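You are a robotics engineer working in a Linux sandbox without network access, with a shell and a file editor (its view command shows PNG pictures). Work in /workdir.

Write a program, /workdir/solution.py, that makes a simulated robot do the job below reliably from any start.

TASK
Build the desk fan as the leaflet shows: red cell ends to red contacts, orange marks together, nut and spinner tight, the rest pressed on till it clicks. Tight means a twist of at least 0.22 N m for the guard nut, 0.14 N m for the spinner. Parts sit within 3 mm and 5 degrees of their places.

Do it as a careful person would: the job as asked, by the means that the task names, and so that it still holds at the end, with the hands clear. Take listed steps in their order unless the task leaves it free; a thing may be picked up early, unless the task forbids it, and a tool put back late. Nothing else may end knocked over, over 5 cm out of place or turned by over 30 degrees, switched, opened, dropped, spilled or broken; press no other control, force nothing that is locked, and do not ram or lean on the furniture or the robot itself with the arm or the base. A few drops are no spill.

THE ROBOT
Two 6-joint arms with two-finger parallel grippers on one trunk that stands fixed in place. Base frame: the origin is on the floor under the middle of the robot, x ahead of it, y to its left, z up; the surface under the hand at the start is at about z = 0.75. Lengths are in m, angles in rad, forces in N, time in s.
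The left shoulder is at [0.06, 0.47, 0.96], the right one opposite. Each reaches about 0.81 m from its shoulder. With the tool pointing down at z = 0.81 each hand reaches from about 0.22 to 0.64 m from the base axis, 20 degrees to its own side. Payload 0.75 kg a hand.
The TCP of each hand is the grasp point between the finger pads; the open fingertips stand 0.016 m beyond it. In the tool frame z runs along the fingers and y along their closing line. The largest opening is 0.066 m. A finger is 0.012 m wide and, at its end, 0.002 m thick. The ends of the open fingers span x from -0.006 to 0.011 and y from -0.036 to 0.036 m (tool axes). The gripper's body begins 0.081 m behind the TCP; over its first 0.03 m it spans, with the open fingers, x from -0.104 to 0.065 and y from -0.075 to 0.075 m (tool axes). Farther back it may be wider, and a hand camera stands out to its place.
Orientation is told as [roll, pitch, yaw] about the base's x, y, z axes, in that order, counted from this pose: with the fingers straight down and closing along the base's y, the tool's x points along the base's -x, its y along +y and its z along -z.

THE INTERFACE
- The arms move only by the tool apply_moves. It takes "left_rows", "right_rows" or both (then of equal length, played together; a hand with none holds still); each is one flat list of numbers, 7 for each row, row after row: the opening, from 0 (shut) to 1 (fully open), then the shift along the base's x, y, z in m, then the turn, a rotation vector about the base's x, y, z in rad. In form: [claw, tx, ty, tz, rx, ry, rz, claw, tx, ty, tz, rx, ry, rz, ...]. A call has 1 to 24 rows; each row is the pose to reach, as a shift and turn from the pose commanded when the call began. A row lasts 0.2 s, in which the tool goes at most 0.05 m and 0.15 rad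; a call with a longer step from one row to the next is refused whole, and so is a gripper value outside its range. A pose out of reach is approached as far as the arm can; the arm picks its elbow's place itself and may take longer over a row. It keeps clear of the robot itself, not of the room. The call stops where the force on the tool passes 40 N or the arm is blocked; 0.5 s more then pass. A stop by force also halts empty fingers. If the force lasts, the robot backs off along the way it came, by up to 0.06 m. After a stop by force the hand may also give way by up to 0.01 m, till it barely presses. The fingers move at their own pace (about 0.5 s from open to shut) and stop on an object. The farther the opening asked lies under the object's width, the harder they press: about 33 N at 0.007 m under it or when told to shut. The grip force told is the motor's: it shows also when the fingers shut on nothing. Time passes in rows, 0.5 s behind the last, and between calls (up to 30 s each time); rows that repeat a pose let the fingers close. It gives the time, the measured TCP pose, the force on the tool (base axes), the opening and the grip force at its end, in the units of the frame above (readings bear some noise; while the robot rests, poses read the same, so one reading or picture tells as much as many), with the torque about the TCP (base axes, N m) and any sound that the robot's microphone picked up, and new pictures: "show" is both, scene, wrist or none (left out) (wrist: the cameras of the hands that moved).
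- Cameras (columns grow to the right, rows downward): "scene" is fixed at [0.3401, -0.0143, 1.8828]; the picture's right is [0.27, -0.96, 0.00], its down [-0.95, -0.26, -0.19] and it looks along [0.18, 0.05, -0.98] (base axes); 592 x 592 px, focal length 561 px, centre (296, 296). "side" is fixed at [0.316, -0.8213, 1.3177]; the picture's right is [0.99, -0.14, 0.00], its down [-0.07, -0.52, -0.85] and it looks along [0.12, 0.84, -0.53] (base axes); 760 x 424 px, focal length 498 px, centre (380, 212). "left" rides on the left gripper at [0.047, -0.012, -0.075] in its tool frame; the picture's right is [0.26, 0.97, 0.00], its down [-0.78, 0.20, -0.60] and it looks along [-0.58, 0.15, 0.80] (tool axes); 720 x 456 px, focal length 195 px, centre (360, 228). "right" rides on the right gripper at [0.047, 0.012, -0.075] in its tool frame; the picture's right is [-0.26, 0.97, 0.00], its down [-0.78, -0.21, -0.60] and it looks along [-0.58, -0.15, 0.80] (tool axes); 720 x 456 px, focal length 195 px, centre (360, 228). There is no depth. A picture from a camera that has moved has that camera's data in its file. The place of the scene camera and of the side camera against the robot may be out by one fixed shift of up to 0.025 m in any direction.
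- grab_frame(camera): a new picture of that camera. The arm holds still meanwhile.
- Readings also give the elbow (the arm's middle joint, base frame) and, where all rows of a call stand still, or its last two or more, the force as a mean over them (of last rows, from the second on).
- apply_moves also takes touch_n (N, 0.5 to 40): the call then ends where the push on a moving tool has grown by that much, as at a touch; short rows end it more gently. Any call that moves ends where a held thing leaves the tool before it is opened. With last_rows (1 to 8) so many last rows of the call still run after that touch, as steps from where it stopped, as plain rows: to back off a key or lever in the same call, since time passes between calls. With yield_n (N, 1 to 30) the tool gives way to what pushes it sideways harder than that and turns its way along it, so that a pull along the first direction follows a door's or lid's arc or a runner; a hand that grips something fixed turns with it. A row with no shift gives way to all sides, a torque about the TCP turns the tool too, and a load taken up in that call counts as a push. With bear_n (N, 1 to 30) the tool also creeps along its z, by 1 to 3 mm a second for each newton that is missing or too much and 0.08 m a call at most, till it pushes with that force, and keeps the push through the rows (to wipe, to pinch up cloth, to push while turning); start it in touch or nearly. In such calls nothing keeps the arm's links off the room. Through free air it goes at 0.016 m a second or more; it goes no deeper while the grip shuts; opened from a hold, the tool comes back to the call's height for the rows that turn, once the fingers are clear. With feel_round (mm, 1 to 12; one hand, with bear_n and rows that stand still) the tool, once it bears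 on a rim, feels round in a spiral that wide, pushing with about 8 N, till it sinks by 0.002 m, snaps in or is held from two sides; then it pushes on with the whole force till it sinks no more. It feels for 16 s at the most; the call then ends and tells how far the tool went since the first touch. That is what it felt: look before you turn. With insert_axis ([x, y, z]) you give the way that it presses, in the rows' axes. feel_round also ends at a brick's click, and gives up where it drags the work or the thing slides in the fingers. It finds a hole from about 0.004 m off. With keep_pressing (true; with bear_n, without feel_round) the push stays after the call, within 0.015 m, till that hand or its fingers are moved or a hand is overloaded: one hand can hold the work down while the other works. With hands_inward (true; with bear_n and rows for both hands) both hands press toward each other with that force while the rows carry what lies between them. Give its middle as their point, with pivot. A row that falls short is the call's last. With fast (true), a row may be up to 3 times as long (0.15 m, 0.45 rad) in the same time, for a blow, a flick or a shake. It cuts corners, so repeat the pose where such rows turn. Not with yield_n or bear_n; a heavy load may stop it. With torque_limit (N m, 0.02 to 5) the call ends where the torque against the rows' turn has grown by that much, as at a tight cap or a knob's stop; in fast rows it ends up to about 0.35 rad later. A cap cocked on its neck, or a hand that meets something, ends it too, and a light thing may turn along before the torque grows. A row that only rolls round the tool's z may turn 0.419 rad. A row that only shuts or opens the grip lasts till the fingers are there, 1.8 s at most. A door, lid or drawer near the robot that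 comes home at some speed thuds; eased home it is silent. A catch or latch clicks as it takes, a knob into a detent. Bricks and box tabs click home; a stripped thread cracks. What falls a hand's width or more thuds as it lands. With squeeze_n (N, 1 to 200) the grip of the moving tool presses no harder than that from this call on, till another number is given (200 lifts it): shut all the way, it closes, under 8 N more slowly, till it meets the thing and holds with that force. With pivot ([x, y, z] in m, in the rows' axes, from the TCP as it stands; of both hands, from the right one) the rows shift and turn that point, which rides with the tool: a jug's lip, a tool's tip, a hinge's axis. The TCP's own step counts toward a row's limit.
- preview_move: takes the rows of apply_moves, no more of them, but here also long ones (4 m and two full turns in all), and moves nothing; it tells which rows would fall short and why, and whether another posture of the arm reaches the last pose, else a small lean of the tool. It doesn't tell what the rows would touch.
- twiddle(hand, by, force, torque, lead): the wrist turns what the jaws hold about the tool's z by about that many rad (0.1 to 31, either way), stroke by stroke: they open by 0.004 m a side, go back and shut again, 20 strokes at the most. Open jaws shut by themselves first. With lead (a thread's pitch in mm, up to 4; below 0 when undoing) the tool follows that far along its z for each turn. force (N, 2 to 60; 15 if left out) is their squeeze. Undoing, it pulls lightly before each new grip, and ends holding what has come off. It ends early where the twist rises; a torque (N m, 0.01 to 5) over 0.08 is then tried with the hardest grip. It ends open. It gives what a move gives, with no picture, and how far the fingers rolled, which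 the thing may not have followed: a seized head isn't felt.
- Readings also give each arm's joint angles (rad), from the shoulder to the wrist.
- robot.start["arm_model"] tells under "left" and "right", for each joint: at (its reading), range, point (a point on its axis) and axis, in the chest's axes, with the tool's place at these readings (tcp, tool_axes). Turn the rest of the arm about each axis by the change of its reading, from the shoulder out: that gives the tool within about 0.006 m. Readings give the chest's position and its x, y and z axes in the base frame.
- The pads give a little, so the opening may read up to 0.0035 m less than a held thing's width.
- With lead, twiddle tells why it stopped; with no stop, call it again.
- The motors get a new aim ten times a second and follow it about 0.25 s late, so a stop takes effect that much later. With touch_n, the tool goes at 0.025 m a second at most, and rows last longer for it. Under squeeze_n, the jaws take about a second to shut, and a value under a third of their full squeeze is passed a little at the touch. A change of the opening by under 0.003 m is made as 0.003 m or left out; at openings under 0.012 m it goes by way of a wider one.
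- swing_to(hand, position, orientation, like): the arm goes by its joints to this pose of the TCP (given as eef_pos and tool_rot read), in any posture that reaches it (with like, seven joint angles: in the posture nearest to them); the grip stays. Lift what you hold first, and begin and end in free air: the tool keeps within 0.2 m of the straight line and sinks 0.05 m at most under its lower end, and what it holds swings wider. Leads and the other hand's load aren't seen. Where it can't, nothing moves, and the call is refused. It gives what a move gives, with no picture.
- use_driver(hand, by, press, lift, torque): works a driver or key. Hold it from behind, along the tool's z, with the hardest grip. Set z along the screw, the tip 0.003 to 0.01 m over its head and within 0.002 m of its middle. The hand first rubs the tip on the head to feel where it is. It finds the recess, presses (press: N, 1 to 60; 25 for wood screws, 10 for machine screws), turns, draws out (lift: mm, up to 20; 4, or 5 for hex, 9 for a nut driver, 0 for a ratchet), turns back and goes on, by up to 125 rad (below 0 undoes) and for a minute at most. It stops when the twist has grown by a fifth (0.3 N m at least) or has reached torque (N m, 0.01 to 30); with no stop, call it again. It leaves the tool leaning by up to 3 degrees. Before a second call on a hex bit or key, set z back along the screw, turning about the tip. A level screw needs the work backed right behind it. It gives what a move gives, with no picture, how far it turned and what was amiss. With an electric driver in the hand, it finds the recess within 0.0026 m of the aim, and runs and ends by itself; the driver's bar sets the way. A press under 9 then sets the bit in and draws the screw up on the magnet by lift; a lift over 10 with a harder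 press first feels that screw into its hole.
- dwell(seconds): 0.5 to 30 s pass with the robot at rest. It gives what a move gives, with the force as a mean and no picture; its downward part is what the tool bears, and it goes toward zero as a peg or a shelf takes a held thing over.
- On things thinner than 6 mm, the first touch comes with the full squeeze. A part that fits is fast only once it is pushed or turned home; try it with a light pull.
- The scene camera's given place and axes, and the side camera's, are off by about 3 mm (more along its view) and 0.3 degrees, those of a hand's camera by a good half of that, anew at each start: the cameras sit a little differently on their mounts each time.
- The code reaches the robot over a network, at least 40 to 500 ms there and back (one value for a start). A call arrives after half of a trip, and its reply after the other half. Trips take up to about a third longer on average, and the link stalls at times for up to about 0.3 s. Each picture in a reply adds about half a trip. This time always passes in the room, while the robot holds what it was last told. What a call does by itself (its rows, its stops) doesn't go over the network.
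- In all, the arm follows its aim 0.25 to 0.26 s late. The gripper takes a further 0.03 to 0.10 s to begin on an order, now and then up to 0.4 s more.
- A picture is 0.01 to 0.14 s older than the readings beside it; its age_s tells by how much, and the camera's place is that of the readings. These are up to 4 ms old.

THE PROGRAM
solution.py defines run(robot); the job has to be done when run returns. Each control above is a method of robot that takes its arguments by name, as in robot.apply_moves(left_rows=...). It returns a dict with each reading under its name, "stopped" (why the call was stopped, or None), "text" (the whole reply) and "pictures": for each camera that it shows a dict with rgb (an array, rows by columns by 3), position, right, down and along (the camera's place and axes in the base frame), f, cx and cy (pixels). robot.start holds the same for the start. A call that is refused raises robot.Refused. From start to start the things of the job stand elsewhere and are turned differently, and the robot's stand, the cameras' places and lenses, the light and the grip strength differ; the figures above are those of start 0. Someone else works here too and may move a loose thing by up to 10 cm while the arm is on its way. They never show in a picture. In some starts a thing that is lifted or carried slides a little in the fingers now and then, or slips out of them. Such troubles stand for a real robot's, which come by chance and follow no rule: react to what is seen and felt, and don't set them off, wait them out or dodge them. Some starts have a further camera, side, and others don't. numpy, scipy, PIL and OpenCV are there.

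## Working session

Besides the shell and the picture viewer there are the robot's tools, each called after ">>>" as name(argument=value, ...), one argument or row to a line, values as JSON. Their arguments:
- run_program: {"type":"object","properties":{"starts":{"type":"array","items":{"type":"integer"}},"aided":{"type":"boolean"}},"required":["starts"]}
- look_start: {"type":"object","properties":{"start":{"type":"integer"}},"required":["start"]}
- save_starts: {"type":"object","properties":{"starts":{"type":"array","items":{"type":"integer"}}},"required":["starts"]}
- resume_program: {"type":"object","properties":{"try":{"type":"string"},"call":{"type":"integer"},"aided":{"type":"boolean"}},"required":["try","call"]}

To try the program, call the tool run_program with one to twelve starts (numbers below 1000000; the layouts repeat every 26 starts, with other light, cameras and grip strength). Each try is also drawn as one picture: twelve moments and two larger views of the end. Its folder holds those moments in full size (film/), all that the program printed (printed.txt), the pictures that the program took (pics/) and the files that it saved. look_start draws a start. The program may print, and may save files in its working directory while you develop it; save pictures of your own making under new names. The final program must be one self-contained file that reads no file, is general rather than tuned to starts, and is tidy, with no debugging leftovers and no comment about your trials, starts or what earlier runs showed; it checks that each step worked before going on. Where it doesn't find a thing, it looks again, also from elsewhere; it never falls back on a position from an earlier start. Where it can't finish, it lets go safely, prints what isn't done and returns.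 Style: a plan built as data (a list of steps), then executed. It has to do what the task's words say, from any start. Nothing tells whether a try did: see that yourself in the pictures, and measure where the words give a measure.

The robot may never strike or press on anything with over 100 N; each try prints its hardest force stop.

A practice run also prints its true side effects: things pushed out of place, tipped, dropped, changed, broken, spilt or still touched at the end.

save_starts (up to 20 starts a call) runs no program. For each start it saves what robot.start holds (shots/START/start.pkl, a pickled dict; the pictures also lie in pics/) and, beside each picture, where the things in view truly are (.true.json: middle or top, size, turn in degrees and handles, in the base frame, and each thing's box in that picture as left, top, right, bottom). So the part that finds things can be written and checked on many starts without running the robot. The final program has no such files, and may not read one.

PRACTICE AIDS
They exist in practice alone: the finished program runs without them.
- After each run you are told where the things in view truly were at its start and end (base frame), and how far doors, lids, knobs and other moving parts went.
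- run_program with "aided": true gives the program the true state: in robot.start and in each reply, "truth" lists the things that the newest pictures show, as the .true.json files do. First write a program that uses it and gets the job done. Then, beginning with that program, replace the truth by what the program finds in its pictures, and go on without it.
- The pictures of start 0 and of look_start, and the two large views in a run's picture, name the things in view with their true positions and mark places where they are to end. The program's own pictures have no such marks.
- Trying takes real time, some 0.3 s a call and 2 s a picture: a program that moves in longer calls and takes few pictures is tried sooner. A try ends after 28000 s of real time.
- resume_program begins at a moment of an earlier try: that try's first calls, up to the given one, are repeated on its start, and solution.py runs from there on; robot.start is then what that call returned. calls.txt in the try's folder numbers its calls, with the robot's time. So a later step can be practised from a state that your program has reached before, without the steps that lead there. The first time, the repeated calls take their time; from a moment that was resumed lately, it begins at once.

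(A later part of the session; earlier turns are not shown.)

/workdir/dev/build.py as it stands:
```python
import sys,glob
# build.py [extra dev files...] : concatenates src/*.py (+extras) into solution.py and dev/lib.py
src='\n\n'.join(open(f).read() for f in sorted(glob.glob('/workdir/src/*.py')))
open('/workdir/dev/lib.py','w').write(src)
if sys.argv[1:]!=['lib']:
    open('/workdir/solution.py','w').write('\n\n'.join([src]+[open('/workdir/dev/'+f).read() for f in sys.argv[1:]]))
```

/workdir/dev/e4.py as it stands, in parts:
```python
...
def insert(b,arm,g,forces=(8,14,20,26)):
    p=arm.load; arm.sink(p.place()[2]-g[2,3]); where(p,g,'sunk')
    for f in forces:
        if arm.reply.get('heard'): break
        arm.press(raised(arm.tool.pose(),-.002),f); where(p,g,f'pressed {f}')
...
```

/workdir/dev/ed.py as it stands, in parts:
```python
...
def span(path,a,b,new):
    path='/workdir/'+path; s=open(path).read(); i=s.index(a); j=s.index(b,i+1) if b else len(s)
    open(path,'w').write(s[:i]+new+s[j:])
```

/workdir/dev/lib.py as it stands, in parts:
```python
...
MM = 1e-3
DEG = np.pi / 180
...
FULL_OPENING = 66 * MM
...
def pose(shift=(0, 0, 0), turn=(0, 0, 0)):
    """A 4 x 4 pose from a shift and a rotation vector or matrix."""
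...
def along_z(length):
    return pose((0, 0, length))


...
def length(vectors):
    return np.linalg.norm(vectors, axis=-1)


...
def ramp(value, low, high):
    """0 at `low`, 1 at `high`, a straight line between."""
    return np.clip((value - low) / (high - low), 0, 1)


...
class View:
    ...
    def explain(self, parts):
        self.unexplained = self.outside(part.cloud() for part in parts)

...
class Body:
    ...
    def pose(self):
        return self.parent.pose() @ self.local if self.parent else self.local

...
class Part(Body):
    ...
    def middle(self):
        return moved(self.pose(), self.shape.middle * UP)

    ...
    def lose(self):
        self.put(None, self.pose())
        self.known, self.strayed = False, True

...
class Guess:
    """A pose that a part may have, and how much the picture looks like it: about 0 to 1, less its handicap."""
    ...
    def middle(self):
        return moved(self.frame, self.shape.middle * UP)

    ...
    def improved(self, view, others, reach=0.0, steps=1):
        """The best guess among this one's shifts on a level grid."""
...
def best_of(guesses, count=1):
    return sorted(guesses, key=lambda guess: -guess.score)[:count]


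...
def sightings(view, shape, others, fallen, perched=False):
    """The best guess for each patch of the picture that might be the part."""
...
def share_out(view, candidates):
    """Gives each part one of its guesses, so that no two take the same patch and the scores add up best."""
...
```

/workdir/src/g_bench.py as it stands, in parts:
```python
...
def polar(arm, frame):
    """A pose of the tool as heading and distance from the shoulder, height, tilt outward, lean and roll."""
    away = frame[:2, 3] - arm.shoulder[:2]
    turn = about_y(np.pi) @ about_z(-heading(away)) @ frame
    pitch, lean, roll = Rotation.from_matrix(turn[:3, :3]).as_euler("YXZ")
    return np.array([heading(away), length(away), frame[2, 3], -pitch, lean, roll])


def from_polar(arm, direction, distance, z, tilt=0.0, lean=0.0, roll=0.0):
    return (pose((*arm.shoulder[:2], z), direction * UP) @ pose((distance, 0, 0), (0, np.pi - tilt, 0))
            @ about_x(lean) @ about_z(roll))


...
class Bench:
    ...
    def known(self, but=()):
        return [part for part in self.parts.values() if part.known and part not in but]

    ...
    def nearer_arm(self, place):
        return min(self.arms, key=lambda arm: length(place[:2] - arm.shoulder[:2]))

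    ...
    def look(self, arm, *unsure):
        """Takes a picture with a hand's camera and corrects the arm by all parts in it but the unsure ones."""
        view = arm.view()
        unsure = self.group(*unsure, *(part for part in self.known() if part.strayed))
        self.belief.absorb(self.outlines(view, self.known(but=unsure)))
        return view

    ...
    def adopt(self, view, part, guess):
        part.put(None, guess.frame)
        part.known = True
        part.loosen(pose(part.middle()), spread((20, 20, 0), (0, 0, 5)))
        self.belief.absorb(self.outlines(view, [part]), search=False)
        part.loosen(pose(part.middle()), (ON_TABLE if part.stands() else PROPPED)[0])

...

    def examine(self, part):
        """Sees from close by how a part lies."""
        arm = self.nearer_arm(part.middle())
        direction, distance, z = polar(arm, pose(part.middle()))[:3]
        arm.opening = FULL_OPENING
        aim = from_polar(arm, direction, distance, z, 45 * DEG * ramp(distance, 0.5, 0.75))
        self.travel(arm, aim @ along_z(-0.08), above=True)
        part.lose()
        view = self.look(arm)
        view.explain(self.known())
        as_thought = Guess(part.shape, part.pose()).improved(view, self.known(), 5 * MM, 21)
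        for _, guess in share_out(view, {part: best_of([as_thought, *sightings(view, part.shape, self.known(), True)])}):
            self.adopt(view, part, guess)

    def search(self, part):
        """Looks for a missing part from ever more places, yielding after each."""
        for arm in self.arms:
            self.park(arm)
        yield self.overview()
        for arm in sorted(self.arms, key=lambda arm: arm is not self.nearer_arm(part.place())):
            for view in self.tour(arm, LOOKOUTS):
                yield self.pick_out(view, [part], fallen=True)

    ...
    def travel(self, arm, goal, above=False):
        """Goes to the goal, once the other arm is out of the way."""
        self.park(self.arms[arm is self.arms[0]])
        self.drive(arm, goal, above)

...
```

View /tmp/a.png

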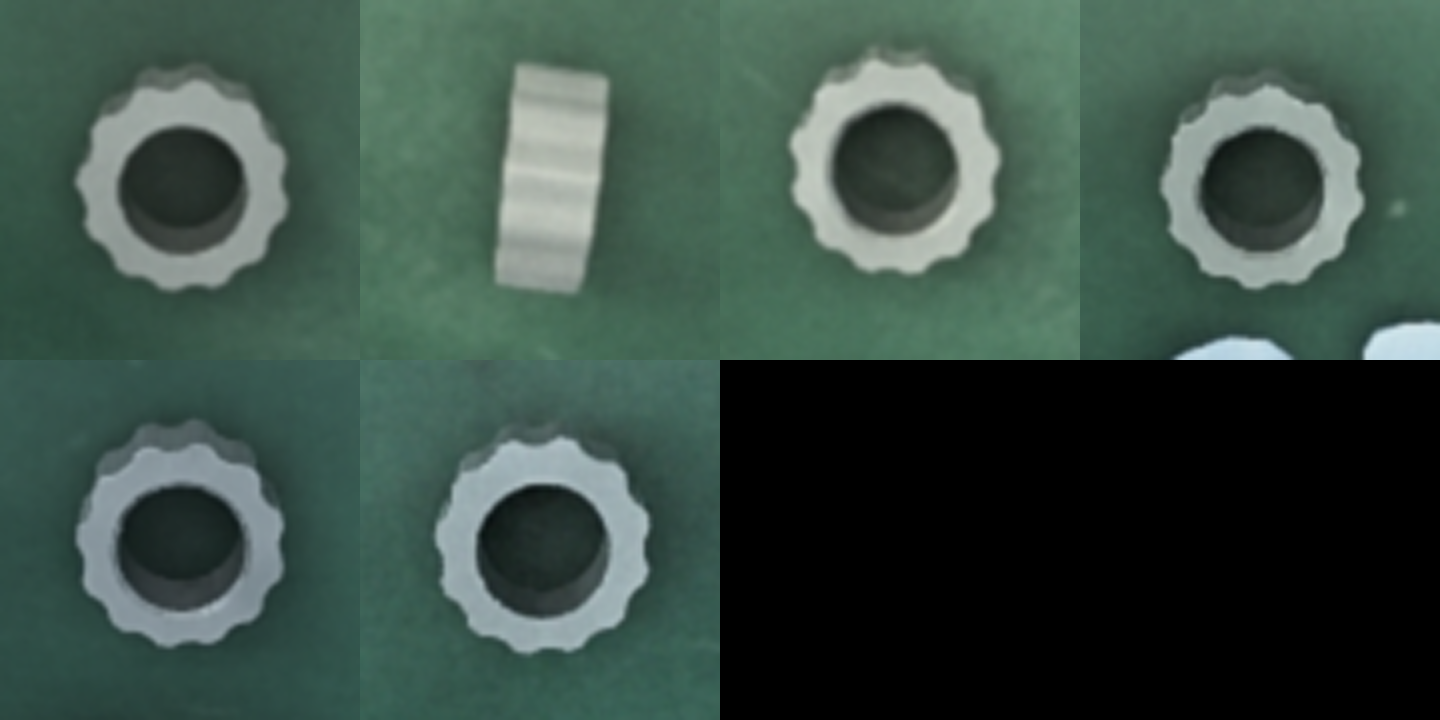

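```bash
cd /workdir && dev/R 042_start1 117 152 | cut -c1-230 | grep -vE 'tool moved'; dev/M 042_start1 f120 f125 f134 f152
```

```text
 @ 117 adopt spinner 0.76 [425.7 68.1 763.7] tilt 90 [-2.3 -5.9 18.7] [(85,67.0)]
 @ 117 overview missing ['spinner'] -> []
 # look 117 base:76 cell1:67 cell2:71 lid:90 wheel:86 column:64 pod:65 deep:84 nut:82 prop:91 spinner:58 dome:88 cap:88
118 l=(24,[66,373.6,-158.4,-146.8,-8.2,-4.1,42.6]) -> p=[419.4,80.6,880.6] F=[1.5,-0.6,4.9] Mz=0.06 w=66.0 g=0.0 
119 l=(5,[66,0.6,0.1,-29.9,0.1,-0.1,0.4]) -> p=[420,80.2,848.2] F=[1.8,-1.4,5.2] Mz=-0.04 w=66.0 g=0.0 
 # look 120 base:83 lid:82 deep:81 dome:69 cap:77
121 l=(24,[66,-359.1,138.7,177.4,7.6,3.8,-40.2]) -> p=[64,216.4,1023.8] F=[1.4,-9.4,3.3] Mz=0.04 w=66.0 g=0.0 
122 l=(4,[66,-13.8,19.5,-0.8,0.7,0.1,-2.8]) -> p=[50,235.9,1023.2] F=[1.1,-9.8,3] Mz=0.0 w=66.0 g=0.0 
 @ 123 adopt spinner 0.75 [425.8 68. 763.7] tilt 90 [-2.2 -6. 18.7] [(85,67.0)]
 @ 123 overview missing ['spinner'] -> []
 # look 123 base:76 cell1:67 cell2:71 lid:90 wheel:86 column:63 pod:65 deep:84 nut:82 prop:90 spinner:57 dome:88 cap:88
124 l=(24,[66,372.3,-158.4,-147,-8.4,-3.7,42.6]) -> p=[419.7,80,876.7] F=[2.1,-1.6,4.8] Mz=0.01 w=66.0 g=0.1 
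125 l=(5,[66,0.7,0.2,-29.7,0.1,-0.1,0.4]) -> p=[420.2,80,846.6] F=[2.3,-1.5,6.4] Mz=-0.03 w=66.0 g=0.0 
 # look 126 base:83 lid:83 deep:83 dome:69 cap:73
127 l=(18,[66,-162.9,-0.2,197.1,6.3,5,-17.5]) -> p=[259.2,76.7,1034.7] F=[8.8,-15.8,3] Mz=-0.05 w=66.0 g=0.0 
 @ 128 adopt spinner 0.75 [426.1 68. 763.7] tilt 90 [-1.9 -6. 18.7] [(85,67.0)]
 # look 128 base:80 cell1:69 lid:89 wheel:94 column:43 pod:58 deep:83 nut:78 prop:70 spinner:59 dome:73 cap:86
129 l=(19,[66,163.1,0.1,-197,-6.4,-5.2,17.6]) -> p=[420.2,77.9,848.2] F=[1.1,-1.4,4.9] Mz=-0.02 w=66.0 g=0.0 
 # look 130 base:84 lid:82 deep:82 dome:70 cap:75
131 l=(14,[66,67.6,60.8,174.2,-8.4,-9.4,8.6]) -> p=[490.4,138.8,1007] F=[17.3,-11.9,3.4] Mz=0.0 w=66.0 g=0.0 
 @ 132 adopt spinner 0.78 [427.3 58.4 763.7] tilt 90 [-0.7 -15.6 18.7] [(85,67.0)]
 # look 132 base:85 cell1:85 lid:91 column:54 pod:47 deep:88 nut:87 spinner:52 dome:91 cap:85
133 l=(15,[66,-71.9,-61.1,-174.4,9,9.8,-9.1]) -> p=[414.5,78.2,848.1] F=[2,-2.6,4.6] Mz=-0.07 w=66.0 g=0.0 
 # look 134 base:83 lid:82 deep:85 dome:74 cap:76
135 l=(22,[66,181.4,306.8,173.1,-6.6,-11.8,37]) -> p=[599.1,386.8,1004.3] F=[21.1,-2.5,2.1] Mz=-0.01 w=66.0 g=0.1 
 # look 136 cell1:83 lid:92 deep:87 cap:96
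137 l=(13,[66,-253.3,8.8,-15.6,4.3,20.6,-6.4]) -> p=[346.3,394.3,1002.4] F=[10.7,-1.4,1.4] Mz=0.04 w=66.0 g=0.1 
 @ 138 adopt spinner 0.62 [866.2 -3.5 763.7] tilt 90 [438.2 -77.5 18.7] []
 # look 138 cell1:68 cell2:85 lid:87 wheel:86 deep:77 spinner:54 cap:82
139 l=(24,[66,325.9,-253.9,7.8,-15.4,-39.5,-10.5]) -> p=[669.6,141,1007.1] F=[-4.1,2.2,2.6] Mz=-0.05 w=66.0 g=0.1 
140 l=(24,[66,47.1,-34.8,-151.2,-1,-2.5,-0.1]) -> p=[715.1,109.6,865.9] F=[-12,5.6,1.9] Mz=0.01 w=66.0 g=0.0 {'stopped': 'stopped in row 20 (left hand): the force on the tool passed its limit at 40 N 
141 l=(24,[66,-0.2,-2.5,-7.3,-0.2,-0.2,-0.1]) -> p=[714.4,109.3,860] F=[-26.3,13,2.3] Mz=0.02 w=66.0 g=0.1 
142 l=(24,[66,5.9,-5.5,-8.3,-0.3,-0.5,-0.6]) -> p=[718.4,107.3,876.3] F=[13.8,-6.2,1.8] Mz=-0.05 w=66.0 g=0.0 {'stopped': 'stopped in row 4 (left hand): the force on the tool passed its limit at 40 N 
 @ 142 TROUBLE the left arm was stopped on its way
143 l=(3,[66,3.2,-1.6,24.2,-1,-2,0]) -> p=[720.2,106,889.4] F=[-11.5,6.1,-4.1] Mz=0.03 w=66.0 g=0.0 
144 l=(1,[66,0,0,0,0,0,0]) -> p=[720.5,105.9,891.4] F=[-12.2,6.7,-1.9] Mz=0.05 w=66.0 g=0.0 
145 l=(19,[66,-2.1,0.1,68.6,-0.7,-1.3,-0.9]) -> p=[723.5,103.8,950.9] F=[21.6,-11,-3.9] Mz=0.05 w=66.0 g=0.0 {'stopped': 'stopped in row 8 (left hand): the force on the tool passed its limit at 40 N c
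146 l=(24,[66,-35.6,22.5,113.6,-1.6,-2.8,0.4]) -> p=[692.5,122.5,1066.6] F=[-0.7,-0.5,-6.9] Mz=-0.01 w=66.0 g=0.1 
147 l=(24,[66,-562.5,12.7,-32.7,35.7,28,-47.4]) -> p=[127,135.9,1065.2] F=[2.9,-9.9,3.6] Mz=-0.01 w=66.0 g=0.1 
148 l=(8,[66,-79,97.2,-5,10.7,2.2,-12.7]) -> p=[47.1,234.7,1064.2] F=[0.5,-8.6,5] Mz=0.02 w=66.0 g=0.1 
 @ 149 adopt spinner 0.75 [425.8 68.1 763.7] tilt 90 [-2.2 -5.9 18.7] [(85,67.0)]
 # look 149 base:76 cell1:68 cell2:70 lid:89 wheel:86 column:64 pod:66 deep:84 nut:82 prop:90 spinner:59 dome:88 cap:88
150 l=(24,[66,370.7,-156.1,16.7,-10.1,-4.4,40.5]) -> p=[419.1,76.7,1064.9] F=[17.2,-18.2,7.8] Mz=0.0 w=66.0 g=0.0 
151 l=(11,[66,3.6,-2.2,-193.4,1.6,1,2.4]) -> p=[419.3,78.1,887.2] F=[0.8,-0.6,3.6] Mz=-0.03 w=66.0 g=0.1 
 @ 152 adopt spinner 0.67 [440.6 65.3 763.7] tilt 90 [12.6 -8.7 18.7] [(85,67.0)]
 @ 152 take spinner l RELAY 6.3 54/35/-32/-23 > 50/-12/-25/57
 # look 152 base:83 lid:78 deep:81 spinner:58 dome:73 cap:83[ WARN:0@0.110] global loadsave.cpp:275 findDecoder imread_('/workdir/runs/042_start1/v0125.jpg'): can't open/read file: check file path/integrity
Traceback (most recent call last):
  File "/workdir/dev/M", line 7, in <module>
    im=cv2.imread(f"{d}/v{int(n.lstrip('f')):04d}.jpg")[...,::-1]
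       ~~~~~~~~~~~~~~~~~~~~~~~~~~~~~~~~~~~~~~~~~~~~~~~~^^^^^^^^^^
TypeError: 'NoneType' object is not subscriptable
```

View /tmp/a.png

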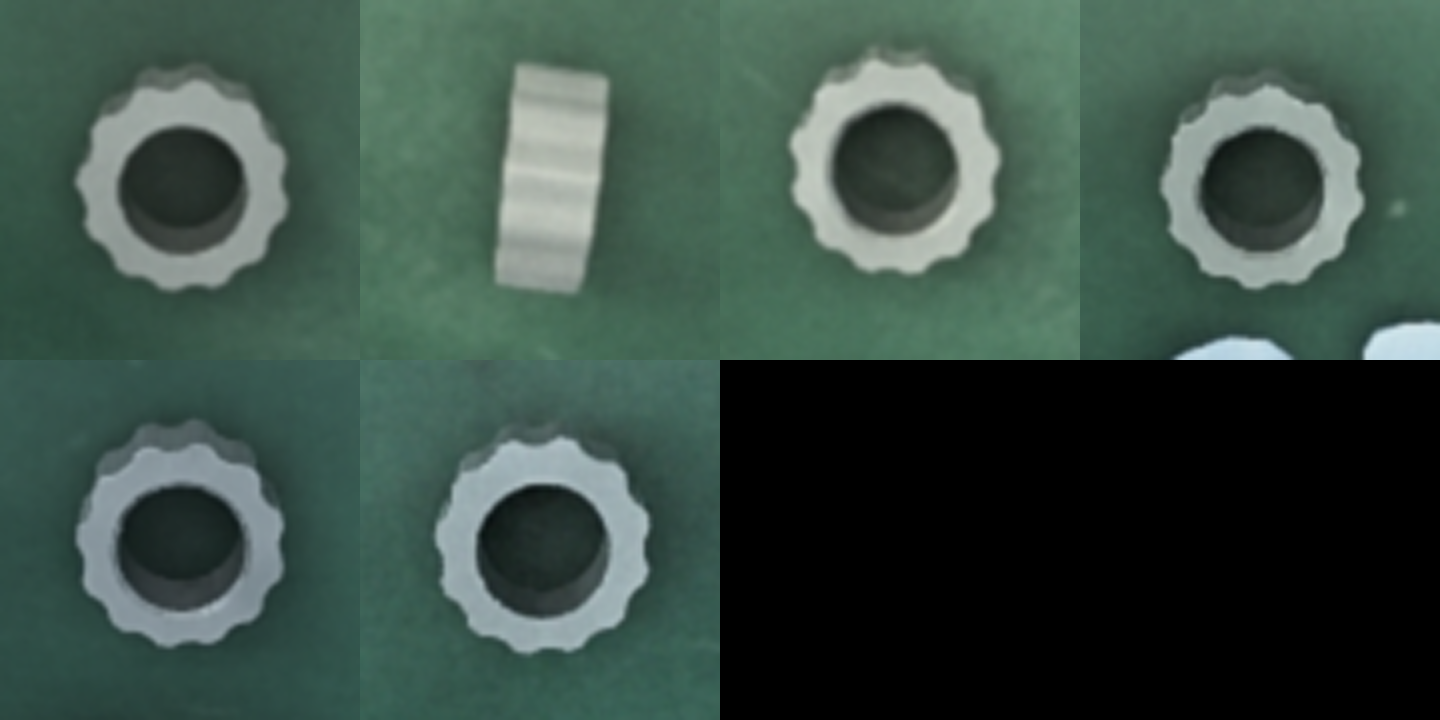

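```bash
cd /workdir && python - <<'E'
import sys; sys.path.insert(0,'dev'); from ed import *
span('src/g_bench.py',"    def examine(self","    def search(self",'''    def examine(self, part):
        """Sees from close by how a part lies."""
        arm = self.nearer_arm(part.middle())
        direction, distance, z = polar(arm, pose(part.middle()))[:3]
        arm.opening = FULL_OPENING
        aim = from_polar(arm, direction, min(distance, 0.7), z, 45 * DEG * ramp(distance, 0.5, 0.75))
        self.travel(arm, aim @ along_z(-0.08), above=True)
        part.lose()
        view = self.look(arm)
        view.explain(self.known())
        guesses = sightings(view, part.shape, self.known(), fallen=True)
        guesses.append(Guess(part.shape, part.pose()).improved(view, self.known(), 5 * MM, 21))
        for guess in guesses:
            guess.score += 0.1 * (length(guess.middle() - part.middle()) < 15 * MM)
        for _, guess in share_out(view, {part: best_of(guesses)}):
            self.adopt(view, part, guess)

''')
E
python dev/build.py z0.py && python -c "import solution"
```

```text
(no output)
```

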